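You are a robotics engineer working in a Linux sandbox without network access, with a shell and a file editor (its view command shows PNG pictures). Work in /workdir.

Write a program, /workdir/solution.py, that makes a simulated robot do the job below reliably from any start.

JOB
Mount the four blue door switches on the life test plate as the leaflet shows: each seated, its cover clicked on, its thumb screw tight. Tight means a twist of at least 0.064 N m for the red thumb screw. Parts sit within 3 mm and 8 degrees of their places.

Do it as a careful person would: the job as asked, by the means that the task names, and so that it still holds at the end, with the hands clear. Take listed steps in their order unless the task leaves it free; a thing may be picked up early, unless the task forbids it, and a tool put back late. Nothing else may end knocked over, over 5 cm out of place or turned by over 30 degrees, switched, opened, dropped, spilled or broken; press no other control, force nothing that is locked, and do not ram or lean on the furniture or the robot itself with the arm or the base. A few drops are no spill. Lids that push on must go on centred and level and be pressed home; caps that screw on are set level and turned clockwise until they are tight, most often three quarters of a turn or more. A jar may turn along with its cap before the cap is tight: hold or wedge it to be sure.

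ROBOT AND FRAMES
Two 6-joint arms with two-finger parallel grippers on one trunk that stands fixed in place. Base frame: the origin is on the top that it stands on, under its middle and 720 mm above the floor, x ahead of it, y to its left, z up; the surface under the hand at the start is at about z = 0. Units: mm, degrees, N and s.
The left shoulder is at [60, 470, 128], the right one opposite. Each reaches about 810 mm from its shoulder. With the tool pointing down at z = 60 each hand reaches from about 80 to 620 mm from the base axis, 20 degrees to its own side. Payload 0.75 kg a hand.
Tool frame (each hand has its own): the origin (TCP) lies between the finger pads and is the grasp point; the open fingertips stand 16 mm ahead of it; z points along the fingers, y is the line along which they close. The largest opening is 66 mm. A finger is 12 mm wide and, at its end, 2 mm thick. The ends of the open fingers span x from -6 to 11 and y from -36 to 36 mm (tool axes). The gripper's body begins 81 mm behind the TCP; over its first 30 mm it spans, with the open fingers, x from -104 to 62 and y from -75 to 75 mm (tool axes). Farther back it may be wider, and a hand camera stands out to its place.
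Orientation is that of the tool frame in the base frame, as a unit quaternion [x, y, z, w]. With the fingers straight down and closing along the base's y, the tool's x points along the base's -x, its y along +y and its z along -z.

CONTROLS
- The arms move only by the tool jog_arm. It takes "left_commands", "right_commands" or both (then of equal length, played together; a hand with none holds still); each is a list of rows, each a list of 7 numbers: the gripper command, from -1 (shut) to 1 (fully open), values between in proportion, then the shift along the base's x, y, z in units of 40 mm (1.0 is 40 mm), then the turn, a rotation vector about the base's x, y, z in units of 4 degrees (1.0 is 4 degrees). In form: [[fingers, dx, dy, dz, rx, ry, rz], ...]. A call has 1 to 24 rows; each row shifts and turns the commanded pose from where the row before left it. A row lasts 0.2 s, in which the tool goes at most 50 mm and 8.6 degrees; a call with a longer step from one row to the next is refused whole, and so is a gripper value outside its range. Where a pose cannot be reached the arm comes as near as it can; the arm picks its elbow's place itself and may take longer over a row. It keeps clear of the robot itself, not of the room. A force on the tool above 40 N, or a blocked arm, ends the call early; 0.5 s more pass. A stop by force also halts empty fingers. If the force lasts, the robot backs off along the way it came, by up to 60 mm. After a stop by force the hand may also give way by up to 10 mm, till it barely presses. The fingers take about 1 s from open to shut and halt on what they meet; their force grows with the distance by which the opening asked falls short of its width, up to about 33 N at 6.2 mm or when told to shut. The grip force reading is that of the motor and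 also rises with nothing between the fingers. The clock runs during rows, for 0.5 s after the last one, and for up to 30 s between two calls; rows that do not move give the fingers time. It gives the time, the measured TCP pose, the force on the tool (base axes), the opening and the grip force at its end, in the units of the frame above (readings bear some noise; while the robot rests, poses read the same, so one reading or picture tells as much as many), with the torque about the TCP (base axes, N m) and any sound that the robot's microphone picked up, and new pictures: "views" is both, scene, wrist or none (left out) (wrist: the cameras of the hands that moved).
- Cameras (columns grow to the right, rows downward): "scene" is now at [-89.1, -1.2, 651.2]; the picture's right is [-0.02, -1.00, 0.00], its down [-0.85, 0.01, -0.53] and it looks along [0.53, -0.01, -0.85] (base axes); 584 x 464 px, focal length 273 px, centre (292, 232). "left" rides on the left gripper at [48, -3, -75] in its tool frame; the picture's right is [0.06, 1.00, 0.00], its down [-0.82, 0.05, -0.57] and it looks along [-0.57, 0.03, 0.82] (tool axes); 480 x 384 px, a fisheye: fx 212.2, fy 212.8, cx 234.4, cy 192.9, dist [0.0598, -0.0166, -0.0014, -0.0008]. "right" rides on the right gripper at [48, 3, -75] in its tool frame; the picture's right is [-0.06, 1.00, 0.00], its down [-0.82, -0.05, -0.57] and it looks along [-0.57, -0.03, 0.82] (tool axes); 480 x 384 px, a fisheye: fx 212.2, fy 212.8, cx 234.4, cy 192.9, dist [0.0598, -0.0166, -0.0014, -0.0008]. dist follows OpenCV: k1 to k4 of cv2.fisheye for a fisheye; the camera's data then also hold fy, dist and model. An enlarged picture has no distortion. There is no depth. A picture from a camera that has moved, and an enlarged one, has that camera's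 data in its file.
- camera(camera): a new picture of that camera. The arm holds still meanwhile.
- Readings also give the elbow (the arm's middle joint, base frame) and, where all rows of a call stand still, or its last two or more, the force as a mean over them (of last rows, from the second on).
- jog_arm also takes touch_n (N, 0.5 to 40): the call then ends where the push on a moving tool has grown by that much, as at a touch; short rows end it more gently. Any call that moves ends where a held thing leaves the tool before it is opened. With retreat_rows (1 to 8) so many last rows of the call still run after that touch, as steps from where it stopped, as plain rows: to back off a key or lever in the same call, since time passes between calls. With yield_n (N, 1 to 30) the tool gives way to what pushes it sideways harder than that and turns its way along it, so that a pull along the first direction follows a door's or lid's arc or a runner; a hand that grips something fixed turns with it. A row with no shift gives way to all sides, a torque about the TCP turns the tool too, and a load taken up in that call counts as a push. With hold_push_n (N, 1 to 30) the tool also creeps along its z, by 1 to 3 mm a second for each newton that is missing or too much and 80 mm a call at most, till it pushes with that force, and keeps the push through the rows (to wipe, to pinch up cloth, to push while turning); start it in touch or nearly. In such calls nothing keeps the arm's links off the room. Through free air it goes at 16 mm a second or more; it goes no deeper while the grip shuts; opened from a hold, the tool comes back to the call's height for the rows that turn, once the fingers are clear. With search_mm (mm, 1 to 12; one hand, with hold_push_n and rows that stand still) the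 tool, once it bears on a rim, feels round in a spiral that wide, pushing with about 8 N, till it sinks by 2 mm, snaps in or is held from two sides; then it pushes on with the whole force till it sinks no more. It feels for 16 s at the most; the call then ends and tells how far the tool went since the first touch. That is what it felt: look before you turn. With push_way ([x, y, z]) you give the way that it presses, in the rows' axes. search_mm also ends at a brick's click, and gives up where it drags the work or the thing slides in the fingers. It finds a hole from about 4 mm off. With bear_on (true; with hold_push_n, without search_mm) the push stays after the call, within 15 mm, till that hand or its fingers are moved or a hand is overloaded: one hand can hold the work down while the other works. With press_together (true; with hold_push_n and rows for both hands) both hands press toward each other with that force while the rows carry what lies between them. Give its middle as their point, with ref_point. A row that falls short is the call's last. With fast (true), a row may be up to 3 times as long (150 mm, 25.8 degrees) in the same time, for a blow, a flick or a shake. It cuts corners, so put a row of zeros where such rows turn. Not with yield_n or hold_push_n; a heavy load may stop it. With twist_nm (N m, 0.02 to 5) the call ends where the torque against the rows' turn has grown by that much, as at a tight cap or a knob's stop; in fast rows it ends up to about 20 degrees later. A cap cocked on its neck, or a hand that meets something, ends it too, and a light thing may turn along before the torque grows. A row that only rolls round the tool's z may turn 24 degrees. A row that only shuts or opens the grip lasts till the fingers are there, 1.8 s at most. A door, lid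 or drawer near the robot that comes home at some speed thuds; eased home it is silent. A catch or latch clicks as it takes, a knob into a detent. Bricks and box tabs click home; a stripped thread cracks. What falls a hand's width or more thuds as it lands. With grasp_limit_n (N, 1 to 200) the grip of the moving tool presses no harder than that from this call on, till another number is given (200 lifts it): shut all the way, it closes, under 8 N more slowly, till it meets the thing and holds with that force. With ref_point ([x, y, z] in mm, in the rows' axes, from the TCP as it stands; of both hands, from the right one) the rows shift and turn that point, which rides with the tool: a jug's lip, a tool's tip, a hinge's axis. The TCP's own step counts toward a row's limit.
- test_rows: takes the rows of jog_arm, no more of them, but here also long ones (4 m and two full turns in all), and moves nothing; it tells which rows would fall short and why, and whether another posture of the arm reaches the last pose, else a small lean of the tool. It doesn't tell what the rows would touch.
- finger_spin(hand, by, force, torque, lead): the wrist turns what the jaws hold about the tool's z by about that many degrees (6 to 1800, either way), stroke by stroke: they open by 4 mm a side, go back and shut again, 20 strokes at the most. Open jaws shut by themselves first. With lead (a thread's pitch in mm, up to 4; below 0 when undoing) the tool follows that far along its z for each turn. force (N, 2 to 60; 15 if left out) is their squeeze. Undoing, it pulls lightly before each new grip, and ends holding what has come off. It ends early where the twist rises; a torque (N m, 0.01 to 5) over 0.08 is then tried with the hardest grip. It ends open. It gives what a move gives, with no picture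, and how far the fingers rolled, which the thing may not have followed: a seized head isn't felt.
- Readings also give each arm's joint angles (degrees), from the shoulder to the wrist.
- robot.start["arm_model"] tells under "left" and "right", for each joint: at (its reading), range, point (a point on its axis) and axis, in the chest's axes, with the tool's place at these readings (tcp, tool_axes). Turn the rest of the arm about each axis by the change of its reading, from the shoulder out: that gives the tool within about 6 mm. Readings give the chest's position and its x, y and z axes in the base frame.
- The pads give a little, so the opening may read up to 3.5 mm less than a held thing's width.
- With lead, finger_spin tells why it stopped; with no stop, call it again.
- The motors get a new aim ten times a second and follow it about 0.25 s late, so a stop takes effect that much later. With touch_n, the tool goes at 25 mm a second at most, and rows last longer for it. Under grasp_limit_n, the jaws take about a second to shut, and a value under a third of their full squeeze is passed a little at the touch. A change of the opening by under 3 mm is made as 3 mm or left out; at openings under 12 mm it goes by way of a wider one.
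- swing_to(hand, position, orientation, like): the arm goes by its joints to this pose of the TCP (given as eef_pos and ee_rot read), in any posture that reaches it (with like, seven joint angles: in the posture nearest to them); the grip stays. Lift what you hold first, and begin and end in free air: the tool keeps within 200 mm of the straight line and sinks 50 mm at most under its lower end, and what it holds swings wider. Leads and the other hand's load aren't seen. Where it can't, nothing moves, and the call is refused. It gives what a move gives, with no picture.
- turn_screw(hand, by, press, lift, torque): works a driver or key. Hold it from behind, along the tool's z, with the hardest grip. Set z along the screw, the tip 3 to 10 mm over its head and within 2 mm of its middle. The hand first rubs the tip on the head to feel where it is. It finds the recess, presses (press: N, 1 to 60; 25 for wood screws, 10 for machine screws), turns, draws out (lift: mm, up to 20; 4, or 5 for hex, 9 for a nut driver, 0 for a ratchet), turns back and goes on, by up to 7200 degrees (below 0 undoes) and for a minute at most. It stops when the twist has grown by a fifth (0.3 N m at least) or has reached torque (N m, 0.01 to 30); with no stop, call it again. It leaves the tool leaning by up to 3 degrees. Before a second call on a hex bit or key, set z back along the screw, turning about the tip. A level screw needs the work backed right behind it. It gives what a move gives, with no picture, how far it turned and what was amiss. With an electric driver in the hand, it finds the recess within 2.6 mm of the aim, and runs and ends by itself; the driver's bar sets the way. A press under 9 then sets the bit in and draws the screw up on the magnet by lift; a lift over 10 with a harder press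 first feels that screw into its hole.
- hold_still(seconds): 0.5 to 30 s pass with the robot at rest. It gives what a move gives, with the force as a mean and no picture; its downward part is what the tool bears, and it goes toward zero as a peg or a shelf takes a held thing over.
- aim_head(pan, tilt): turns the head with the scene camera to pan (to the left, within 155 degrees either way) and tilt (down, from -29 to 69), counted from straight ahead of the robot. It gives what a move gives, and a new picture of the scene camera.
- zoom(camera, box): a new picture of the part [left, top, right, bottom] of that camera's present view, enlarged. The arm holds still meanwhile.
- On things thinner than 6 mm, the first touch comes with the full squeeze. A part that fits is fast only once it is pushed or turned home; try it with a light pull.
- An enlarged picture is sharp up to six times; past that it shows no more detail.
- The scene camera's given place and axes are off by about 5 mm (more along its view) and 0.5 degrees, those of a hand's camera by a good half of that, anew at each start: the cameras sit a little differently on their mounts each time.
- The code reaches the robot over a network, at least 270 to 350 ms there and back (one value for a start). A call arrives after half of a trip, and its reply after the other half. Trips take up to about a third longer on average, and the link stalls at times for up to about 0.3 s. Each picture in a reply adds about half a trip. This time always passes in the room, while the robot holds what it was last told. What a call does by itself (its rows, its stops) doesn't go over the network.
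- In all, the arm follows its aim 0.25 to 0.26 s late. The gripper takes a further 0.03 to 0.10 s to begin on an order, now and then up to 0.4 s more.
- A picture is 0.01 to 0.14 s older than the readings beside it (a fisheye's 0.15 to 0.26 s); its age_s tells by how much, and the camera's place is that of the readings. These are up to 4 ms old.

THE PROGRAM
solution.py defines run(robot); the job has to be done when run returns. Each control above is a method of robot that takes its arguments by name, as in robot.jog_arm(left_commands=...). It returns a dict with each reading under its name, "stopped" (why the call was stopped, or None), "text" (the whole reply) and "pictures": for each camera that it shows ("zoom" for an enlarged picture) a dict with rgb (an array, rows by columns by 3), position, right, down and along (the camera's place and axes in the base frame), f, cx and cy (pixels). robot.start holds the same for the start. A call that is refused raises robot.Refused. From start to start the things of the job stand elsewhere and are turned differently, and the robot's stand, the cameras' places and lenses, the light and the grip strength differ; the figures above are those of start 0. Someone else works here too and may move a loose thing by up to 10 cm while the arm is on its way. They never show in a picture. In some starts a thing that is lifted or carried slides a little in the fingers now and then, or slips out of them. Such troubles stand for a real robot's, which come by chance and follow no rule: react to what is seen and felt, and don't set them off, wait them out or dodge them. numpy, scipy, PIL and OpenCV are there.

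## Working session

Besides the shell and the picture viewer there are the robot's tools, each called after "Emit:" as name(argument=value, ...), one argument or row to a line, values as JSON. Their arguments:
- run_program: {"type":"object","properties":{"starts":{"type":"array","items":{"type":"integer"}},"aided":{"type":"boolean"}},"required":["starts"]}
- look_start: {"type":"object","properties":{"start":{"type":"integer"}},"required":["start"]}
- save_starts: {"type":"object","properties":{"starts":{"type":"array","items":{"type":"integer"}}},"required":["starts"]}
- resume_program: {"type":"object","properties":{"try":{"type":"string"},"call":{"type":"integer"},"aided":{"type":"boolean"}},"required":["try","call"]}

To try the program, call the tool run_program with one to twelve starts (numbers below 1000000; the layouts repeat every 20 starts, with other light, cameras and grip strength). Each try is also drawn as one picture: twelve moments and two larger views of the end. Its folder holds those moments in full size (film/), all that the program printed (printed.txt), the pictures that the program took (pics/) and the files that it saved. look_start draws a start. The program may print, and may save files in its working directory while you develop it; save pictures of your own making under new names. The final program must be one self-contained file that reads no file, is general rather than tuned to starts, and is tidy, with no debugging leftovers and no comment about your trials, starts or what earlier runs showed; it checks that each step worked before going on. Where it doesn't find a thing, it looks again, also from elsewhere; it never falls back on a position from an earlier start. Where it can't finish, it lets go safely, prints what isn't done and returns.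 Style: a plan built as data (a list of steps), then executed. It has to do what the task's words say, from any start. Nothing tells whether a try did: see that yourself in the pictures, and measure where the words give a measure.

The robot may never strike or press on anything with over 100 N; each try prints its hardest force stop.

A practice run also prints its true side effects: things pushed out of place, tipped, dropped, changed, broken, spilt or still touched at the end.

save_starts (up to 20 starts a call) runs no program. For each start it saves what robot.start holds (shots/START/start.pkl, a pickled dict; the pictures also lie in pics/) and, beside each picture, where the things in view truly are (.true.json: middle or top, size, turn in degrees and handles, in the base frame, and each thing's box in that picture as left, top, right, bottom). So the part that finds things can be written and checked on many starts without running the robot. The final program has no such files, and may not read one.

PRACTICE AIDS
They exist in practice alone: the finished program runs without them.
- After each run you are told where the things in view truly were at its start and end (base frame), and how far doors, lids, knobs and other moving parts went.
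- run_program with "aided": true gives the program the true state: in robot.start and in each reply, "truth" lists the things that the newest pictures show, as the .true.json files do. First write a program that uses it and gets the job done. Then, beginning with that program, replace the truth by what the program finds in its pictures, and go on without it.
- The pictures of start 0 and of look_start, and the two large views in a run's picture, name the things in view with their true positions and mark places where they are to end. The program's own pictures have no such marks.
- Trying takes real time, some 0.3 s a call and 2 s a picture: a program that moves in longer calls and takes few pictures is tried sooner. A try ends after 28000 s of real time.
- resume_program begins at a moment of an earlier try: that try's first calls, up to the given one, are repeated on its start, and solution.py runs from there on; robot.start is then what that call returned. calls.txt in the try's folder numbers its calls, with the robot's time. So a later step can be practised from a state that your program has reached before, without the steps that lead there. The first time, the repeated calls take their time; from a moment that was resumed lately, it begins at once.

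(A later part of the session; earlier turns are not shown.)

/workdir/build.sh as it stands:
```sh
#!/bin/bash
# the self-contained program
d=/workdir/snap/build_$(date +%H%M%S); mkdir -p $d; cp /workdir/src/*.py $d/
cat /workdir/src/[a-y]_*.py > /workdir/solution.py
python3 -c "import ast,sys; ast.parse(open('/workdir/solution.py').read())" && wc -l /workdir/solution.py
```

```bash
cd /workdir && grep -v "glide\|anchor\|said" runs/044_start97/dev.txt | cut -c1-140 | head -50; ./build.sh && python3 dev/lint.py; diff solution.py safe_solution.py; grep -n "open(\|pickle\|imwrite\|truth" solution.py
```

```text
 137    0.0 ===== 4 seat the switch at RR cpu 1
 144    0.0 survey 3.1s missing [1, 0, 0] sw(247,51,12|28) sw(161,178,15|16) sw(171,333,12|29) sc(374,106,9|89) sc(437,175,9|90) sc(387,253,
 144    0.0   suspects switch [(-17, 1, 20)]
 146  264.2     travel left 1 to [275.3  56.1  80.0] err [-0.2 -0.5 -0.0] 264.2s
 147  264.2   seek sw(285,50,19|85) q0.50 (0.11 0.11 0.16 0.14 0.30 0.31 0.34 0.20 0.45 0.30 0.46 0.31 0.40 0.16 0.45 0.27 0.30 0.31 0.27 0.
 147  264.2   choose 1 l sw(285,50) p1 o54 t19 q[ 56  26  95  17  46 -51]->S(185,100) t19 c73.7 0.8s
 149  276.7     travel left 3 to [292.0  60.0  74.6] err [ 0.4 -0.5  1.0] 12.5s
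 150  276.7   inspect sw(285,50,20|84) q0.61 (0.61 0.61 0.23 0.19 0.23 0.25 0.21) moved [-0.3 -0.1  0.6] [-1.1 -1.7 -0.3] 0.5s low 12.0
 150  276.7   choose 1 l sw(285,50) p1 o54 t20 q[ 57  24  97  17  44 -51]->S(185,100) t19 c70.1 0.9s
 158  294.7       opening 0 -> 44.1 moved [ 3.1  0.1 -0.1] F [ 0.4 -0.8  2.1] grip 32.8
 160  297.7 TROUBLE seat the switch at RR : the left arm was held up (stopped in row 5 (left hand): the force on the tool passed its limit a
 160  297.7 recover
 162  300.1       opening 55.7 -> 55.5 moved [-0.3 -0.4  0.1] F [ 0.7 -1.9 -0.5] grip 0.1
 166  309.3     travel left 2 to [240.6 473.3 218.4] err [-1.0  0.1 -0.6] 5.8s
 166  309.3 ===== 4 seat the switch at RR cpu 11
 173  309.3 survey 3.4s missing [1, 0, 0] sw(161,178,15|16) sw(247,51,12|28) sw(171,333,12|29) sc(374,106,9|89) sc(387,253,9|90) sc(437,175,
 173  309.3   suspects switch [(-17, -1, 24)]
 175  322.7     travel left 1 to [274.9  50.0  85.8] err [-1.0 -3.9  1.8] 13.4s
 176  322.7   seek sw(290,50,19|85) q0.45 (0.09 0.09 0.17 0.19 0.40 0.11 0.36 0.23 0.40 0.27 0.46 0.42 0.50 0.30 0.32 0.50 0.51 0.48 0.12 0.
 176  322.7   choose 1 r sw(290,50) p1 o61 t5 q[ 64  44  60   5  70 -27]->S(160,-50) t5 c65.5 1.2s
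 178  336.4     travel left 2 to [240.8 474.0 217.1] err [-0.7  0.8 -1.9] 13.7s
 180  342.9     travel right 1 to [289.9  45.4  76.7] err [-1.8  2.9  2.7] 6.5s
 181  342.9   inspect sw(289,51,19|87) q0.60 (0.59 0.60 0.23 0.18 0.17 0.21 0.53 0.52 0.36 0.29 0.22 0.44 0.46 0.25 0.60 0.48 0.46 0.26 0.29
 181  342.9   choose 1 r sw(289,51) p1 o54 t3 q[ 65  53  43   2  86 -26]->S(360,-175) t4 c60.0 1.1s
 188  361.1       opening 0 -> 44.1 moved [-1.9 -0.1  0.0] F [ 0.5 -2.1  0.1] grip 33.1
 190  363.3   in hand open 44.1 q 0.67 0.67 change [-1.0 -0.5 -0.2] [ 0.1  0.6 -0.4] centre [ 1.4 -0.5 11.7] origin moved 1.0 z 60
 192  369.1     travel right 3 to [ 360.8 -177.6   48.5] err [1.2 0.9 0.2] 5.8s
 196  375.4       opening 56.1 -> 55.9 moved [ 0.0 -0.1  0.1] F [0.3 0.1 0.4] grip 0.0
 197  377.7   choose 4 l sw(171,333) p0 o34 t29 q[ 23  -6 146  27  59  40]->M(307,-22) t0 c2.0 0.4s
 199  383.4     travel right 2 to [ 243.3 -466.8  221.6] err [-0.3 -0.3 -0.2] 5.7s
 201  387.1     travel left 1 to [192.5 346.9  66.9] err [ 0.6 -0.5  0.1] 3.7s
 202  387.1   inspect sw(168,331,12|29) q0.64 (0.64 0.63 0.63 0.63 0.49 0.49 0.63) moved [-3.1 -2.3  0.3] [-0.6 -0.3  0.2] 0.3s low 0.1
 202  387.1   choose 1 l sw(168,331) p0 o34 t29 q[ 24  -7 147  28  58  39]->M(307,-22) t0 c-0.9 0.1s
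 207  395.9       opening 0 -> 16.3 moved [-0.5 -0.2 -0.4] F [ 1.8 -0.3  1.9] grip 33.2
 209  398.0   in hand open 16.3 q 0.63 0.63 change [-1.2 -0.2 -0.5] [-0.5  0.2 -0.5] centre [ 1.5 -0.2  7.9] origin moved 1.2 z 39
 211  404.6     travel left 3 to [298.2 -21.5  73.1] err [-2.5  1.1 -2.0] 6.6s
 212  404.6   sight q0.60 [ 0.7 -0.3  0.4 -0.2 -0.6  0.1] q [64 45 50 -2 85 63]
 212  404.6   in hand open 16.3 q 0.69 0.70 change [ 0.2 -0.2 -0.7] [-0.1 -0.1  0.4] centre [ 1.7 -0.3  7.2] origin moved 0.7 z 41
 222  420.1   lowered to [-0.2 -0.3  0.0 -0.4 -0.3 -0.1]
 223  421.4       opening 28.3 -> 28.5 moved [0.1 0.8 0.1] F [-0.3 -1.1  0.0] grip 0.0
 225  423.7   sight q0.61 [ 1.0 -0.2  0.1 -0.2  0.2  0.0] q [64 43 50 -2 85 63]
 225  423.7   check q0.73 [-0.4 -0.2 -0.2] [ 0.4  0.7 -0.0] 
1943 /workdir/solution.py
unused globals ['run']
never set ['Refused', 'aim_head', 'as_matrix', 'as_quat', 'as_rotvec', 'camera', 'distortPoints', 'from_matrix', 'from_quat', 'jog_arm', 'neighbors', 'simplices', 'sliding_window_view', 'start', 'stride_tricks', 'swing_to', 'x', 'zoom']
never read []
long lines [] lines 1943
245d244
<     shank: float = 0.0      # the length of it that may stand in a hole
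354,355c353
<              home=shift(HOLE + 0.3, 0, 37.5), most_tilt=61, blind=(Z, 50), sure=0.6, plausible=0.33,
<              spins=tuple(range(0, 360, 15)), shank=10)
---
>              home=shift(HOLE + 0.3, 0, 37.5), most_tilt=61, blind=(Z, 50), sure=0.6, plausible=0.33, spins=tuple(range(0, 360, 15)))
1004,1005c1002
<     overlaps = np.maximum(-room - 1, 0) @ (kind.body.points[::4, 2] >= kind.shank)
<     doubts = (norm(slides, axis=1) / 4) ** 2 + overlaps / 2 + (np.maximum(room.min(1), 0) / 1.5) ** 2
---
>     doubts = (norm(slides, axis=1) / 4) ** 2 + np.maximum(-room - 1, 0).sum(1) / 2 + (np.maximum(room.min(1), 0) / 1.5) ** 2
1517c1514
<                 self.draw_up(shift(z=OVER) @ arm.pose)
---
>                 arm.glide(shift(z=OVER) @ arm.pose)
1519c1516
<             elif arm.holding or arm.pose[2, 3] < 100:
---
>             elif arm.pose[2, 3] < 100:
1727,1734d1723
<     def draw_up(self, tool):
<         """Raise the held part; one that does not come along no longer counts as carried, and is let go where it is."""
<         move, self.carried = self.carried, None
<         move.arm.glide(tool, 8)
<         if gap(move.arm.pose, tool)[0] > 14:
<             raise Trouble(f"the {move.part.kind.name} is caught")
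<         self.carried = move
< 
1736c1725
<         self.draw_up(shift(z=LIFT) @ move.tool)
---
>         move.arm.glide(shift(z=LIFT) @ move.tool, 8)
1779,1780c1768
<             is_in = close(kind.alike(move.part.frame), home, 7 if kind is SCREW else 3.5, 6).any()
<             if not (is_in and self.seat(move, station, 0)):
---
>             if not (close(kind.alike(move.part.frame), home, 3.5, 6).any() and self.seat(move, station, 0)):
1810c1798
<             self.draw_up(shift(z=OVER - self.height(move, home)) @ arm.pose)
---
>             arm.glide(shift(z=OVER - self.height(move, home)) @ arm.pose)
1892c1880
< ATTEMPTS = 12
---
> ATTEMPTS = 8
```

```bash
cd /workdir && wc -l solution.py safe_solution.py && python3 dev/lint.py; head -40 solution.py; grep -n "open(\|pickle\|np.load\|imwrite\|truth" solution.py | head
```

```text
  1943 solution.py
  1931 safe_solution.py
  3874 total
unused globals ['run']
never set ['Refused', 'aim_head', 'as_matrix', 'as_quat', 'as_rotvec', 'camera', 'distortPoints', 'from_matrix', 'from_quat', 'jog_arm', 'neighbors', 'simplices', 'sliding_window_view', 'start', 'stride_tricks', 'swing_to', 'x', 'zoom']
never read []
long lines [] lines 1943
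import itertools
from collections import Counter
from collections.abc import Callable
from dataclasses import dataclass, replace
from functools import cache, cached_property, partial

import cv2
import numpy as np
from numpy.linalg import inv, norm
from scipy.optimize import least_squares
from scipy.spatial import ConvexHull
from scipy.spatial.transform import Rotation

cv2.setNumThreads(1)


# ---------------------------------------------------------------- geometry (mm, degrees)

UP = np.array([0.0, 0.0, 1.0])


def rot(vector):
    """Rotation matrix of a rotation vector."""
    return cv2.Rodrigues(np.radians(np.asarray(vector, float)))[0]


def rotvec(matrix):
    return Rotation.from_matrix(matrix[:3, :3]).as_rotvec(degrees=True)


def pose(rotation=np.eye(3), position=(0, 0, 0)):
    matrix = np.eye(4)
    matrix[:3, :3], matrix[:3, 3] = rotation, position
    return matrix


def shift(x=0.0, y=0.0, z=0.0):
    return pose(position=(x, y, z))
```

Emit:
run_program(
  starts=[98,99,100,101,102,103,104,105,106,107,108,109],
)

```text
start 98: the program ran to its end; ended at 1324 s after 758 calls; force stops 0; side effects: none; picture: runs/045_start98/film.png
truly, at the start (base frame, mm): blue door switch middle [420.0, 329.0, 13.0], turned -78.0 degrees; blue door switch middle [269.0, 422.0, 8.0], turned 131.0 degrees; blue door switch middle [113.0, 239.0, 8.0], turned 142.0 degrees; blue door switch middle [403.0, 250.0, 8.0], turned 115.0 degrees; grey switch cover middle [145.0, -116.0, 8.0], turned -128.0 degrees; red thumb screw middle [220.0, 123.0, 10.0], turned -143.0 degrees; grey switch cover middle [187.0, 4.0, 8.0], turned -68.0 degrees; red thumb screw middle [508.0, -121.0, 10.0], turned -23.0 degrees; grey switch cover middle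 [192.0, 196.0, 8.0], turned 70.0 degrees; red thumb screw middle [294.0, -140.0, 10.0], turned 84.0 degrees; grey switch cover middle [366.0, -178.0, 8.0], turned -148.0 degrees; red thumb screw middle [339.0, -93.0, 10.0], turned 100.0 degrees; boot tip middle [182.0, 17.0, 18.0], slid to 0.0 (shut 0.0, open 4.0); boot tip middle [154.0, -105.0, 18.0], slid to 0.0 (shut 0.0, open 4.0); screw holder middle [418.0, 100.0, 8.0], turned -90.0 degrees; boot tip middle [378.0, -170.0, 18.0], slid to 0.0 (shut 0.0, open 4.0)
truly, at the end (base frame, mm): blue door switch middle [314.0, 74.0, 28.0], turned 1.0 degrees; blue door switch middle [314.0, 126.0, 28.0], turned 0.0 degrees; blue door switch middle [314.0, 178.0, 28.0], turned 0.0 degrees; blue door switch middle [314.0, 22.0, 28.0], turned 0.0 degrees; grey switch cover middle [314.0, 126.0, 45.0], turned 0.0 degrees; red thumb screw middle [327.0, 126.0, 53.0], turned 61.0 degrees; grey switch cover middle [314.0, 178.0, 45.0], turned 0.0 degrees; red thumb screw middle [327.0, 74.0, 53.0], turned -76.0 degrees; grey switch cover middle [314.0, 74.0, 45.0], turned 1.0 degrees; red thumb screw middle [327.0, 22.0, 53.0], turned -86.0 degrees; grey switch cover middle [314.0, 22.0, 45.0], turned 0.0 degrees; red thumb screw middle [328.0, 178.0, 53.0], turned 155.0 degrees; brown switch housing middle [290.0, -518.0, 18.0], turned -78.0 degrees; black rubber boot middle [388.0, -520.0, 11.0], turned -90.0 degrees; switch carrier middle [343.0, 300.0, 8.0], turned -90.0 degrees; steel switch plate middle [314.0, -255.0, 21.0], turned -180.0 degrees
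truly, parts that move: boot tip slides from 0 (shut) to 4 (open) mm: 0 at the start, 0 to 0 on the way, 0 at the end; switch plunger slides from 0 (shut) to 8 (open) mm: 0 at the start, 0 to 3.9 on the way, 0 at the end
click on the cover at RL: the cover is not where it was
All four switches are mounted.

start 99: the program ran to its end; ended at 1349 s after 766 calls; force stops 0; side effects: none; picture: runs/045_start99/film.png
truly, at the start (base frame, mm): blue door switch middle [280.0, 371.0, 8.0], turned 112.0 degrees; blue door switch middle [470.0, 190.0, 14.0], turned -90.0 degrees; blue door switch middle [394.0, 309.0, 8.0], turned -99.0 degrees; blue door switch middle [374.0, 126.0, 8.0], turned -72.0 degrees; grey switch cover middle [338.0, -95.0, 8.0], turned 110.0 degrees; red thumb screw middle [381.0, 54.0, 10.0], turned -104.0 degrees; grey switch cover middle [428.0, -138.0, 8.0], turned 20.0 degrees; red thumb screw middle [377.0, -23.0, 10.0], turned -164.0 degrees; grey switch cover middle [228.0, -30.0, 8.0], turned -68.0 degrees; red thumb screw middle [184.0, 43.0, 10.0], turned -35.0 degrees; grey switch cover middle [282.0, -139.0, 8.0], turned 60.0 degrees; red thumb screw middle [124.0, 38.0, 10.0], turned -100.0 degrees; boot tip middle [343.0, -108.0, 18.0], slid to 0.0 (shut 0.0, open 4.0); boot tip middle [415.0, -142.0, 18.0], slid to 0.0 (shut 0.0, open 4.0); boot tip middle [275.0, -151.0, 18.0], slid to 0.0 (shut 0.0, open 4.0); boot tip middle [223.0, -18.0, 18.0], slid to 0.0 (shut 0.0, open 4.0)
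truly, at the end (base frame, mm): blue door switch middle [314.0, 128.0, 28.0], turned 0.0 degrees; blue door switch middle [314.0, -27.0, 28.0], turned 0.0 degrees; blue door switch middle [314.0, 76.0, 28.0], turned 0.0 degrees; blue door switch middle [314.0, 24.0, 28.0], turned 0.0 degrees; grey switch cover middle [314.0, 128.0, 45.0], turned 0.0 degrees; red thumb screw middle [327.0, 128.0, 53.0], turned 61.0 degrees; grey switch cover middle [314.0, 24.0, 45.0], turned 0.0 degrees; red thumb screw middle [327.0, 24.0, 53.0], turned -122.0 degrees; grey switch cover middle [314.0, 76.0, 45.0], turned 0.0 degrees; red thumb screw middle [327.0, 76.0, 53.0], turned 26.0 degrees; grey switch cover middle [314.0, -27.0, 45.0], turned 0.0 degrees; red thumb screw middle [328.0, -28.0, 53.0], turned 35.0 degrees; brown switch housing middle [290.0, -568.0, 18.0], turned -78.0 degrees; steel switch plate middle [314.0, -305.0, 21.0], turned -180.0 degrees; black rubber boot middle [388.0, -570.0, 11.0], turned -90.0 degrees; coil spring middle [373.0, -319.0, 23.0], turned -90.0 degrees
truly, parts that move: boot tip slides from 0 (shut) to 4 (open) mm: 0 at the start, 0 to 0 on the way, 0 at the end; switch plunger slides from 0 (shut) to 8 (open) mm: 0 at the start, 0 to 6.6 on the way, 0 at the end
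All four switches are mounted.

start 100: the program ran to its end; ended at 1328 s after 720 calls; force stops 0; side effects: none; picture: runs/045_start100/film.png
truly, at the start (base frame, mm): blue door switch middle [144.0, 188.0, 8.0], turned -172.0 degrees; blue door switch middle [338.0, 334.0, 14.0], turned 157.0 degrees; blue door switch middle [440.0, 180.0, 8.0], turned -134.0 degrees; blue door switch middle [181.0, 288.0, 8.0], turned 122.0 degrees; grey switch cover middle [349.0, -103.0, 8.0], turned -22.0 degrees; red thumb screw middle [464.0, -62.0, 10.0], turned 23.0 degrees; grey switch cover middle [199.0, -109.0, 8.0], turned 41.0 degrees; red thumb screw middle [313.0, -226.0, 10.0], turned -30.0 degrees; grey switch cover middle [422.0, -143.0, 8.0], turned -11.0 degrees; red thumb screw middle [141.0, 76.0, 10.0], turned -107.0 degrees; grey switch cover middle [276.0, -162.0, 8.0], turned -32.0 degrees; red thumb screw middle [209.0, 10.0, 10.0], turned 51.0 degrees; boot tip middle [337.0, -98.0, 18.0], slid to 0.0 (shut 0.0, open 4.0); boot tip middle [189.0, -118.0, 18.0], slid to 0.0 (shut 0.0, open 4.0); boot tip middle [264.0, -155.0, 18.0], slid to 0.0 (shut 0.0, open 4.0); screw holder middle [418.0, 50.0, 8.0], turned -90.0 degrees
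truly, at the end (base frame, mm): blue door switch middle [314.0, 128.0, 28.0], turned 1.0 degrees; blue door switch middle [314.0, 24.0, 28.0], turned 1.0 degrees; blue door switch middle [314.0, -28.0, 28.0], turned 1.0 degrees; blue door switch middle [313.0, 76.0, 28.0], turned 0.0 degrees; grey switch cover middle [314.0, 128.0, 45.0], turned 0.0 degrees; red thumb screw middle [327.0, 24.0, 53.0], turned -94.0 degrees; grey switch cover middle [313.0, 76.0, 45.0], turned 0.0 degrees; red thumb screw middle [328.0, -28.0, 53.0], turned -88.0 degrees; grey switch cover middle [314.0, 24.0, 45.0], turned 1.0 degrees; red thumb screw middle [327.0, 76.0, 53.0], turned 49.0 degrees; grey switch cover middle [314.0, -28.0, 45.0], turned 1.0 degrees; red thumb screw middle [327.0, 128.0, 53.0], turned 51.0 degrees; brown switch housing middle [290.0, -568.0, 18.0], turned -78.0 degrees; steel switch plate middle [314.0, -305.0, 21.0], turned -180.0 degrees; black rubber boot middle [388.0, -570.0, 11.0], turned -90.0 degrees; coil spring middle [373.0, -319.0, 23.0], turned -90.0 degrees
truly, parts that move: boot tip slides from 0 (shut) to 4 (open) mm: 0 at the start, 0 to 0 on the way, 0 at the end; switch plunger slides from 0 (shut) to 8 (open) mm: 0 at the start, 0 to 6.5 on the way, 0 at the end
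All four switches are mounted.

start 101: the program ran to its end; ended at 1561 s after 843 calls; force stops 0; side effects: none; picture: runs/045_start101/film.png
truly, at the start (base frame, mm): blue door switch middle [357.0, -12.0, 20.0], turned -142.0 degrees; blue door switch middle [444.0, 254.0, 14.0], turned -103.0 degrees; blue door switch middle [382.0, 310.0, 8.0], turned 101.0 degrees; blue door switch middle [205.0, 62.0, 8.0], turned -87.0 degrees; grey switch cover middle [367.0, 60.0, 8.0], turned -89.0 degrees; red thumb screw middle [292.0, -173.0, 10.0], turned 103.0 degrees; grey switch cover middle [214.0, -88.0, 8.0], turned -60.0 degrees; red thumb screw middle [249.0, 99.0, 10.0], turned -106.0 degrees; grey switch cover middle [369.0, 136.0, 8.0], turned -101.0 degrees; red thumb screw middle [324.0, -113.0, 10.0], turned -128.0 degrees; grey switch cover middle [345.0, -228.0, 8.0], turned 99.0 degrees; red thumb screw middle [423.0, -179.0, 10.0], turned 84.0 degrees; boot tip middle [347.0, -241.0, 18.0], slid to 0.0 (shut 0.0, open 4.0); boot tip middle [372.0, 149.0, 18.0], slid to 0.0 (shut 0.0, open 4.0); boot tip middle [367.0, 74.0, 18.0], slid to 0.0 (shut 0.0, open 4.0); switch plunger middle [373.0, -3.0, 35.0], slid to 0.0 (shut 0.0, open 8.0)
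truly, at the end (base frame, mm): blue door switch middle [314.0, 128.0, 28.0], turned 0.0 degrees; blue door switch middle [314.0, 23.0, 28.0], turned -2.0 degrees; blue door switch middle [314.0, 76.0, 28.0], turned 0.0 degrees; blue door switch middle [314.0, -28.0, 28.0], turned 0.0 degrees; grey switch cover middle [314.0, 76.0, 45.0], turned 0.0 degrees; red thumb screw middle [327.0, 24.0, 53.0], turned -69.0 degrees; grey switch cover middle [314.0, 23.0, 45.0], turned -2.0 degrees; red thumb screw middle [328.0, 128.0, 53.0], turned 90.0 degrees; grey switch cover middle [314.0, 128.0, 45.0], turned 0.0 degrees; red thumb screw middle [327.0, 76.0, 53.0], turned -44.0 degrees; grey switch cover middle [314.0, -28.0, 45.0], turned 0.0 degrees; red thumb screw middle [328.0, -28.0, 53.0], turned -82.0 degrees; brown switch housing middle [290.0, -568.0, 18.0], turned -78.0 degrees; black rubber boot middle [388.0, -570.0, 11.0], turned -90.0 degrees; steel switch plate middle [314.0, -305.0, 21.0], turned -180.0 degrees; red tape gun middle [162.0, 662.0, 29.0], turned 6.0 degrees
truly, parts that move: boot tip slides from 0 (shut) to 4 (open) mm: 0 at the start, 0 to 0 on the way, 0 at the end; switch plunger slides from 0 (shut) to 8 (open) mm: 0 at the start, 0 to 7.7 on the way, 0 at the end
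seat the switch at FL: the fingers do not get round the switch
All four switches are mounted.

start 102: the program ran to its end; ended at 1231 s after 704 calls; force stops 0; side effects: none; picture: runs/045_start102/film.png
truly, at the start (base frame, mm): blue door switch middle [411.0, 161.0, 8.0], turned -18.0 degrees; blue door switch middle [150.0, 214.0, 14.0], turned -38.0 degrees; blue door switch middle [329.0, 375.0, 8.0], turned -138.0 degrees; blue door switch middle [280.0, 208.0, 11.0], turned 74.0 degrees; grey switch cover middle [146.0, -42.0, 8.0], turned -11.0 degrees; red thumb screw middle [376.0, -29.0, 10.0], turned 104.0 degrees; grey switch cover middle [243.0, -158.0, 8.0], turned 90.0 degrees; red thumb screw middle [242.0, 93.0, 10.0], turned -23.0 degrees; grey switch cover middle [157.0, 86.0, 8.0], turned 8.0 degrees; red thumb screw middle [436.0, -68.0, 10.0], turned -12.0 degrees; grey switch cover middle [347.0, -138.0, 8.0], turned -17.0 degrees; red thumb screw middle [153.0, -175.0, 10.0], turned 54.0 degrees; boot tip middle [334.0, -134.0, 18.0], slid to 0.0 (shut 0.0, open 4.0); boot tip middle [243.0, -172.0, 18.0], slid to 0.0 (shut 0.0, open 4.0); switch plunger middle [277.0, 200.0, 34.0], slid to 0.0 (shut 0.0, open 8.0); screw holder middle [418.0, 50.0, 8.0], turned -90.0 degrees
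truly, at the end (base frame, mm): blue door switch middle [314.0, 76.0, 28.0], turned 0.0 degrees; blue door switch middle [314.0, -28.0, 28.0], turned 0.0 degrees; blue door switch middle [314.0, 128.0, 28.0], turned 0.0 degrees; blue door switch middle [314.0, 24.0, 28.0], turned 1.0 degrees; grey switch cover middle [314.0, 128.0, 45.0], turned 0.0 degrees; red thumb screw middle [328.0, -28.0, 53.0], turned -75.0 degrees; grey switch cover middle [314.0, -28.0, 45.0], turned 0.0 degrees; red thumb screw middle [327.0, 24.0, 53.0], turned 18.0 degrees; grey switch cover middle [314.0, 76.0, 45.0], turned 0.0 degrees; red thumb screw middle [327.0, 128.0, 53.0], turned -9.0 degrees; grey switch cover middle [314.0, 24.0, 45.0], turned 1.0 degrees; red thumb screw middle [327.0, 76.0, 53.0], turned -73.0 degrees; brown switch housing middle [290.0, -568.0, 18.0], turned -78.0 degrees; steel switch plate middle [314.0, -305.0, 21.0], turned -180.0 degrees; black rubber boot middle [388.0, -570.0, 11.0], turned -90.0 degrees; coil spring middle [373.0, -319.0, 23.0], turned -90.0 degrees
truly, parts that move: boot tip slides from 0 (shut) to 4 (open) mm: 0 at the start, 0 to 0 on the way, 0 at the end; switch plunger slides from 0 (shut) to 8 (open) mm: 0 at the start, 0 to 6.7 on the way, 0 at the end
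All four switches are mounted.

start 103: the program ran to its end; ended at 1437 s after 806 calls; force stops 0; side effects: none; picture: runs/045_start103/film.png
truly, at the start (base frame, mm): blue door switch middle [359.0, 351.0, 8.0], turned 25.0 degrees; blue door switch middle [244.0, 60.0, 14.0], turned 21.0 degrees; blue door switch middle [183.0, 275.0, 8.0], turned -43.0 degrees; blue door switch middle [207.0, 169.0, 8.0], turned -59.0 degrees; grey switch cover middle [355.0, -155.0, 8.0], turned -162.0 degrees; red thumb screw middle [431.0, -153.0, 10.0], turned -46.0 degrees; grey switch cover middle [270.0, -109.0, 8.0], turned 90.0 degrees; red thumb screw middle [441.0, 189.0, 10.0], turned -176.0 degrees; grey switch cover middle [517.0, -214.0, 8.0], turned -146.0 degrees; red thumb screw middle [176.0, 92.0, 10.0], turned -99.0 degrees; grey switch cover middle [169.0, -159.0, 8.0], turned -18.0 degrees; red thumb screw middle [446.0, -73.0, 10.0], turned -55.0 degrees; switch plunger middle [231.0, 55.0, 34.0], slid to 0.0 (shut 0.0, open 8.0); boot tip middle [270.0, -123.0, 18.0], slid to 0.0 (shut 0.0, open 4.0); screw holder middle [418.0, 50.0, 8.0], turned -90.0 degrees; boot tip middle [156.0, -155.0, 18.0], slid to 0.0 (shut 0.0, open 4.0)
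truly, at the end (base frame, mm): blue door switch middle [314.0, 76.0, 28.0], turned 0.0 degrees; blue door switch middle [314.0, 128.0, 28.0], turned 0.0 degrees; blue door switch middle [314.0, 24.0, 28.0], turned 0.0 degrees; blue door switch middle [314.0, -28.0, 28.0], turned 0.0 degrees; grey switch cover middle [314.0, -28.0, 45.0], turned 0.0 degrees; red thumb screw middle [327.0, 24.0, 53.0], turned -89.0 degrees; grey switch cover middle [314.0, 76.0, 45.0], turned 0.0 degrees; red thumb screw middle [327.0, 128.0, 53.0], turned 16.0 degrees; grey switch cover middle [314.0, 128.0, 45.0], turned 0.0 degrees; red thumb screw middle [327.0, -28.0, 53.0], turned 52.0 degrees; grey switch cover middle [314.0, 24.0, 45.0], turned 0.0 degrees; red thumb screw middle [327.0, 76.0, 53.0], turned 156.0 degrees; brown switch housing middle [290.0, -568.0, 18.0], turned -78.0 degrees; steel switch plate middle [314.0, -305.0, 21.0], turned -180.0 degrees; black rubber boot middle [388.0, -570.0, 11.0], turned -90.0 degrees; coil spring middle [373.0, -319.0, 23.0], turned -90.0 degrees
truly, parts that move: switch plunger slides from 0 (shut) to 8 (open) mm: 0 at the start, 0 to 8 on the way, 0 at the end; boot tip slides from 0 (shut) to 4 (open) mm: 0 at the start, 0 to 0 on the way, 0 at the end
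All four switches are mounted.

start 104: the program ran to its end; ended at 1381 s after 761 calls; force stops 0; side effects: none; picture: runs/045_start104/film.png
truly, at the start (base frame, mm): blue door switch middle [340.0, 165.0, 8.0], turned 170.0 degrees; blue door switch middle [101.0, 179.0, 14.0], turned -166.0 degrees; blue door switch middle [203.0, 169.0, 10.0], turned -138.0 degrees; blue door switch middle [352.0, 276.0, 8.0], turned -59.0 degrees; grey switch cover middle [76.0, -24.0, 8.0], turned -100.0 degrees; red thumb screw middle [7.0, 214.0, 10.0], turned -100.0 degrees; grey switch cover middle [131.0, -155.0, 8.0], turned -131.0 degrees; red thumb screw middle [263.0, 314.0, 10.0], turned 164.0 degrees; grey switch cover middle [253.0, -112.0, 8.0], turned -113.0 degrees; red thumb screw middle [356.0, 29.0, 10.0], turned 103.0 degrees; grey switch cover middle [319.0, -158.0, 8.0], turned -49.0 degrees; red thumb screw middle [268.0, 4.0, 10.0], turned -109.0 degrees; boot tip middle [310.0, -147.0, 18.0], slid to 0.0 (shut 0.0, open 4.0); boot tip middle [258.0, -99.0, 18.0], slid to 0.0 (shut 0.0, open 4.0); screw holder middle [318.0, 50.0, 8.0], turned -90.0 degrees; leaflet middle [493.0, 139.0, 133.0], turned -87.0 degrees
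truly, at the end (base frame, mm): blue door switch middle [214.0, -28.0, 28.0], turned 0.0 degrees; blue door switch middle [214.0, 24.0, 28.0], turned 0.0 degrees; blue door switch middle [214.0, 76.0, 28.0], turned -1.0 degrees; blue door switch middle [214.0, 128.0, 28.0], turned -1.0 degrees; grey switch cover middle [214.0, 128.0, 45.0], turned -1.0 degrees; red thumb screw middle [227.0, 128.0, 53.0], turned -16.0 degrees; grey switch cover middle [214.0, 76.0, 45.0], turned -1.0 degrees; red thumb screw middle [227.0, 24.0, 53.0], turned 41.0 degrees; grey switch cover middle [214.0, 24.0, 45.0], turned 0.0 degrees; red thumb screw middle [228.0, -28.0, 53.0], turned -87.0 degrees; grey switch cover middle [214.0, -28.0, 45.0], turned 0.0 degrees; red thumb screw middle [227.0, 76.0, 53.0], turned 15.0 degrees; brown switch housing middle [190.0, -568.0, 18.0], turned -78.0 degrees; black rubber boot middle [288.0, -570.0, 11.0], turned -90.0 degrees; coil spring middle [273.0, -319.0, 23.0], turned -90.0 degrees; steel switch plate middle [214.0, -305.0, 21.0], turned -180.0 degrees
truly, parts that move: boot tip slides from 0 (shut) to 4 (open) mm: 0 at the start, 0 to 0 on the way, 0 at the end; switch plunger slides from 0 (shut) to 8 (open) mm: 0 at the start, 0 to 8 on the way, 0 at the end
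All four switches are mounted.

start 105: the program ran to its end; ended at 1732 s after 977 calls; force stops 0; side effects: none; picture: runs/045_start105/film.png
truly, at the start (base frame, mm): blue door switch middle [299.0, 405.0, 8.0], turned 83.0 degrees; blue door switch middle [44.0, 110.0, 14.0], turned -106.0 degrees; blue door switch middle [288.0, 179.0, 8.0], turned 101.0 degrees; blue door switch middle [367.0, 174.0, 8.0], turned -49.0 degrees; grey switch cover middle [82.0, -6.0, 8.0], turned -97.0 degrees; red thumb screw middle [187.0, 329.0, 10.0], turned -176.0 degrees; grey switch cover middle [250.0, -116.0, 8.0], turned -28.0 degrees; red thumb screw middle [98.0, -149.0, 10.0], turned -10.0 degrees; grey switch cover middle [352.0, -135.0, 8.0], turned -21.0 degrees; red thumb screw middle [284.0, 11.0, 10.0], turned 42.0 degrees; grey switch cover middle [345.0, -195.0, 8.0], turned -165.0 degrees; red thumb screw middle [147.0, -30.0, 10.0], turned -120.0 degrees; screw holder middle [318.0, 50.0, 8.0], turned -90.0 degrees; boot tip middle [238.0, -110.0, 18.0], slid to 0.0 (shut 0.0, open 4.0); boot tip middle [339.0, -131.0, 18.0], slid to 0.0 (shut 0.0, open 4.0); switch plunger middle [288.0, 176.0, 32.0], slid to 0.0 (shut 0.0, open 8.0)
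truly, at the end (base frame, mm): blue door switch middle [214.0, 24.0, 28.0], turned 1.0 degrees; blue door switch middle [214.0, 128.0, 28.0], turned 0.0 degrees; blue door switch middle [214.0, -28.0, 28.0], turned 0.0 degrees; blue door switch middle [214.0, 76.0, 28.0], turned -1.0 degrees; grey switch cover middle [214.0, 128.0, 45.0], turned 0.0 degrees; red thumb screw middle [228.0, -28.0, 53.0], turned 21.0 degrees; grey switch cover middle [214.0, 75.0, 45.0], turned -1.0 degrees; red thumb screw middle [228.0, 24.0, 53.0], turned -41.0 degrees; grey switch cover middle [214.0, 24.0, 45.0], turned 1.0 degrees; red thumb screw middle [227.0, 76.0, 53.0], turned 94.0 degrees; grey switch cover middle [214.0, -28.0, 45.0], turned 0.0 degrees; red thumb screw middle [228.0, 128.0, 53.0], turned 3.0 degrees; brown switch housing middle [190.0, -568.0, 18.0], turned -78.0 degrees; black rubber boot middle [288.0, -570.0, 11.0], turned -90.0 degrees; coil spring middle [273.0, -319.0, 23.0], turned -90.0 degrees; steel switch plate middle [214.0, -305.0, 21.0], turned -180.0 degrees
truly, parts that move: boot tip slides from 0 (shut) to 4 (open) mm: 0 at the start, 0 to 0 on the way, 0 at the end; switch plunger slides from 0 (shut) to 8 (open) mm: 0 at the start, 0 to 7.2 on the way, 0 at the end
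put in the screw at FL: the fingers do not get round the screw
put in the screw at FL: the fingers do not get round the screw
put in the screw at FL: no screw could be taken as it lay
put in the screw at FL: the fingers do not get round the screw
put in the screw at FL: the fingers do not get round the screw
put in the screw at FL: no screw could be taken as it lay
All four switches are mounted.

start 106: the program ran to its end; ended at 1421 s after 758 calls; force stops 0; side effects: none; picture: runs/045_start106/film.png
truly, at the start (base frame, mm): blue door switch middle [361.0, -19.0, 10.0], turned 134.0 degrees; blue door switch middle [191.0, 155.0, 14.0], turned 109.0 degrees; blue door switch middle [247.0, 53.0, 8.0], turned 97.0 degrees; blue door switch middle [119.0, 135.0, 8.0], turned -22.0 degrees; grey switch cover middle [130.0, -30.0, 8.0], turned 169.0 degrees; red thumb screw middle [437.0, 371.0, 10.0], turned -174.0 degrees; grey switch cover middle [266.0, -124.0, 8.0], turned 155.0 degrees; red thumb screw middle [201.0, 88.0, 10.0], turned -95.0 degrees; grey switch cover middle [384.0, -211.0, 8.0], turned -128.0 degrees; red thumb screw middle [437.0, 304.0, 10.0], turned -8.0 degrees; grey switch cover middle [398.0, -124.0, 8.0], turned -81.0 degrees; red thumb screw middle [393.0, 127.0, 10.0], turned -7.0 degrees; switch plunger middle [365.0, -24.0, 33.0], slid to 0.0 (shut 0.0, open 8.0); boot tip middle [396.0, -110.0, 18.0], slid to 0.0 (shut 0.0, open 4.0); switch carrier middle [343.0, 250.0, 8.0], turned -90.0 degrees; boot tip middle [278.0, -130.0, 18.0], slid to 0.0 (shut 0.0, open 4.0)
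truly, at the end (base frame, mm): blue door switch middle [314.0, 128.0, 28.0], turned 0.0 degrees; blue door switch middle [314.0, 76.0, 28.0], turned 0.0 degrees; blue door switch middle [314.0, 24.0, 28.0], turned 0.0 degrees; blue door switch middle [314.0, -28.0, 28.0], turned 0.0 degrees; grey switch cover middle [314.0, 128.0, 45.0], turned 0.0 degrees; red thumb screw middle [327.0, 24.0, 53.0], turned 18.0 degrees; grey switch cover middle [314.0, 24.0, 45.0], turned 0.0 degrees; red thumb screw middle [327.0, -28.0, 53.0], turned 47.0 degrees; grey switch cover middle [314.0, -28.0, 45.0], turned 0.0 degrees; red thumb screw middle [328.0, 76.0, 53.0], turned 37.0 degrees; grey switch cover middle [314.0, 76.0, 45.0], turned 0.0 degrees; red thumb screw middle [327.0, 128.0, 53.0], turned 170.0 degrees; brown switch housing middle [290.0, -568.0, 18.0], turned -78.0 degrees; steel switch plate middle [314.0, -305.0, 21.0], turned -180.0 degrees; black rubber boot middle [388.0, -570.0, 11.0], turned -90.0 degrees; coil spring middle [373.0, -319.0, 23.0], turned -90.0 degrees
truly, parts that move: switch plunger slides from 0 (shut) to 8 (open) mm: 0 at the start, 0 to 7.3 on the way, 0 at the end; boot tip slides from 0 (shut) to 4 (open) mm: 0 at the start, 0 to 0 on the way, 0 at the end
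All four switches are mounted.

start 107: the program ran to its end; ended at 1287 s after 739 calls; force stops 1, the hardest at 42 N; side effects: none; picture: runs/045_start107/film.png
truly, at the start (base frame, mm): blue door switch middle [169.0, 131.0, 8.0], turned 72.0 degrees; blue door switch middle [110.0, 106.0, 14.0], turned 76.0 degrees; blue door switch middle [359.0, 252.0, 11.0], turned -169.0 degrees; blue door switch middle [155.0, 255.0, 8.0], turned -45.0 degrees; grey switch cover middle [342.0, -129.0, 8.0], turned -175.0 degrees; red thumb screw middle [345.0, 14.0, 10.0], turned -111.0 degrees; grey switch cover middle [451.0, -169.0, 8.0], turned 52.0 degrees; red thumb screw middle [256.0, 192.0, 13.0], turned -163.0 degrees; grey switch cover middle [236.0, 41.0, 8.0], turned 89.0 degrees; red thumb screw middle [431.0, -74.0, 10.0], turned -32.0 degrees; grey switch cover middle [263.0, -61.0, 8.0], turned -124.0 degrees; red thumb screw middle [361.0, -28.0, 10.0], turned 163.0 degrees; boot tip middle [271.0, -49.0, 18.0], slid to 0.0 (shut 0.0, open 4.0); boot tip middle [356.0, -128.0, 18.0], slid to 0.0 (shut 0.0, open 4.0); switch plunger middle [366.0, 253.0, 34.0], slid to 0.0 (shut 0.0, open 8.0); boot tip middle [235.0, 27.0, 18.0], slid to 0.0 (shut 0.0, open 4.0)
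truly, at the end (base frame, mm): blue door switch middle [314.0, 72.0, 28.0], turned 0.0 degrees; blue door switch middle [314.0, 124.0, 28.0], turned 0.0 degrees; blue door switch middle [314.0, 176.0, 28.0], turned 0.0 degrees; grey switch cover middle [314.0, 228.0, 45.0], turned 0.0 degrees; red thumb screw middle [327.0, 176.0, 53.0], turned 7.0 degrees; grey switch cover middle [314.0, 176.0, 45.0], turned 0.0 degrees; red thumb screw middle [328.0, 228.0, 53.0], turned -178.0 degrees; grey switch cover middle [314.0, 124.0, 45.0], turned 0.0 degrees; red thumb screw middle [327.0, 72.0, 53.0], turned 30.0 degrees; grey switch cover middle [314.0, 72.0, 45.0], turned 0.0 degrees; red thumb screw middle [327.0, 124.0, 53.0], turned -136.0 degrees; brown switch housing middle [290.0, -468.0, 18.0], turned -78.0 degrees; black rubber boot middle [388.0, -470.0, 11.0], turned -90.0 degrees; switch carrier middle [343.0, 350.0, 8.0], turned -90.0 degrees; boot tip middle [300.0, 228.0, 55.0], slid to 0.0 (shut 0.0, open 4.0); steel switch plate middle [314.0, -205.0, 21.0], turned -180.0 degrees
truly, parts that move: boot tip slides from 0 (shut) to 4 (open) mm: 0 at the start, 0 to 0 on the way, 0 at the end; switch plunger slides from 0 (shut) to 8 (open) mm: 0 at the start, 0 to 7.6 on the way, 0 at the end
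seat the switch at FL: the switch is not where it was
All four switches are mounted.

start 108: the program ran to its end; ended at 1140 s after 635 calls; force stops 0; side effects: none; picture: runs/045_start108/film.png
truly, at the start (base frame, mm): blue door switch middle [360.0, 134.0, 10.0], turned -160.0 degrees; blue door switch middle [220.0, 217.0, 14.0], turned 169.0 degrees; blue door switch middle [192.0, 342.0, 8.0], turned -154.0 degrees; blue door switch middle [441.0, 310.0, 8.0], turned -90.0 degrees; grey switch cover middle [155.0, 65.0, 8.0], turned 56.0 degrees; red thumb screw middle [257.0, 164.0, 10.0], turned -130.0 degrees; grey switch cover middle [364.0, -132.0, 8.0], turned -150.0 degrees; red thumb screw middle [302.0, 369.0, 10.0], turned -107.0 degrees; grey switch cover middle [448.0, 172.0, 8.0], turned -147.0 degrees; red thumb screw middle [166.0, 0.0, 10.0], turned -139.0 degrees; grey switch cover middle [210.0, -71.0, 8.0], turned 116.0 degrees; red thumb screw middle [402.0, -70.0, 10.0], turned 165.0 degrees; switch carrier middle [343.0, 250.0, 8.0], turned -90.0 degrees; switch plunger middle [234.0, 215.0, 34.0], slid to 0.0 (shut 0.0, open 8.0); switch plunger middle [195.0, 343.0, 32.0], slid to 0.0 (shut 0.0, open 8.0); boot tip middle [216.0, -83.0, 18.0], slid to 0.0 (shut 0.0, open 4.0)
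truly, at the end (base frame, mm): blue door switch middle [314.0, 24.0, 28.0], turned 0.0 degrees; blue door switch middle [314.0, -29.0, 28.0], turned -2.0 degrees; blue door switch middle [314.0, 128.0, 28.0], turned 0.0 degrees; blue door switch middle [314.0, 76.0, 28.0], turned 0.0 degrees; grey switch cover middle [314.0, 76.0, 45.0], turned 0.0 degrees; red thumb screw middle [328.0, 128.0, 53.0], turned 31.0 degrees; grey switch cover middle [314.0, -29.0, 45.0], turned -2.0 degrees; red thumb screw middle [327.0, 76.0, 53.0], turned 37.0 degrees; grey switch cover middle [314.0, 128.0, 45.0], turned 0.0 degrees; red thumb screw middle [327.0, 24.0, 53.0], turned 137.0 degrees; grey switch cover middle [314.0, 24.0, 45.0], turned 0.0 degrees; red thumb screw middle [327.0, -28.0, 53.0], turned -42.0 degrees; brown switch housing middle [290.0, -568.0, 18.0], turned -78.0 degrees; steel switch plate middle [314.0, -305.0, 21.0], turned -180.0 degrees; black rubber boot middle [388.0, -570.0, 11.0], turned -90.0 degrees; small kit board middle [338.0, -305.0, 11.0], turned -90.0 degrees
truly, parts that move: switch plunger slides from 0 (shut) to 8 (open) mm: 0 at the start, 0 to 7.3 on the way, 0 at the end; boot tip slides from 0 (shut) to 4 (open) mm: 0 at the start, 0 to 0 on the way, 0 at the end
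All four switches are mounted.

start 109: the program ran to its end; ended at 1303 s after 734 calls; force stops 0; side effects: none; picture: runs/045_start109/film.png
truly, at the start (base frame, mm): blue door switch middle [192.0, 131.0, 8.0], turned 147.0 degrees; blue door switch middle [157.0, 302.0, 14.0], turned 27.0 degrees; blue door switch middle [444.0, 179.0, 8.0], turned 107.0 degrees; blue door switch middle [79.0, 122.0, 8.0], turned -32.0 degrees; grey switch cover middle [191.0, -42.0, 8.0], turned -28.0 degrees; red thumb screw middle [350.0, -82.0, 10.0], turned -32.0 degrees; grey switch cover middle [347.0, -177.0, 8.0], turned 156.0 degrees; red thumb screw middle [399.0, 181.0, 10.0], turned 68.0 degrees; grey switch cover middle [284.0, -178.0, 8.0], turned -93.0 degrees; red thumb screw middle [257.0, 32.0, 10.0], turned 165.0 degrees; grey switch cover middle [149.0, -224.0, 8.0], turned 50.0 degrees; red thumb screw middle [206.0, 41.0, 10.0], turned -167.0 degrees; boot tip middle [284.0, -164.0, 18.0], slid to 0.0 (shut 0.0, open 4.0); boot tip middle [360.0, -183.0, 18.0], slid to 0.0 (shut 0.0, open 4.0); switch plunger middle [194.0, 130.0, 32.0], slid to 0.0 (shut 0.0, open 8.0); switch carrier middle [343.0, 250.0, 8.0], turned -90.0 degrees
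truly, at the end (base frame, mm): blue door switch middle [314.0, 128.0, 28.0], turned 0.0 degrees; blue door switch middle [314.0, 24.0, 28.0], turned 1.0 degrees; blue door switch middle [314.0, -27.0, 28.0], turned 0.0 degrees; blue door switch middle [314.0, 76.0, 28.0], turned -1.0 degrees; grey switch cover middle [314.0, 76.0, 45.0], turned 0.0 degrees; red thumb screw middle [327.0, 76.0, 53.0], turned -46.0 degrees; grey switch cover middle [314.0, 24.0, 45.0], turned 1.0 degrees; red thumb screw middle [327.0, 24.0, 53.0], turned 104.0 degrees; grey switch cover middle [314.0, 128.0, 45.0], turned 0.0 degrees; red thumb screw middle [327.0, 128.0, 53.0], turned -169.0 degrees; grey switch cover middle [314.0, -27.0, 45.0], turned 1.0 degrees; red thumb screw middle [328.0, -28.0, 53.0], turned 47.0 degrees; brown switch housing middle [290.0, -568.0, 18.0], turned -78.0 degrees; black rubber boot middle [388.0, -570.0, 11.0], turned -90.0 degrees; steel switch plate middle [314.0, -305.0, 21.0], turned -180.0 degrees; coil spring middle [373.0, -319.0, 23.0], turned -90.0 degrees
truly, parts that move: boot tip slides from 0 (shut) to 4 (open) mm: 0 at the start, 0 to 0 on the way, 0 at the end; switch plunger slides from 0 (shut) to 8 (open) mm: 0 at the start, 0 to 6.5 on the way, 0 at the end
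All four switches are mounted.
```

```bash
cd /workdir && ls runs/045_start107 && cat runs/045_start107/printed.txt && grep -n -i "stop\|force" runs/045_start107/calls.txt | head -20; ls runs/045_start107/film
```

```text
calls.txt
film
film.png
pics
printed.txt
solution.py
seat the switch at FL: the switch is not where it was
All four switches are mounted.
00_0s.png
01_37s.png
02_98s.png
03_133s.png
04_214s.png
05_317s.png
06_474s.png
07_597s.png
08_742s.png
09_873s.png
10_1080s.png
11_1287s.png
```

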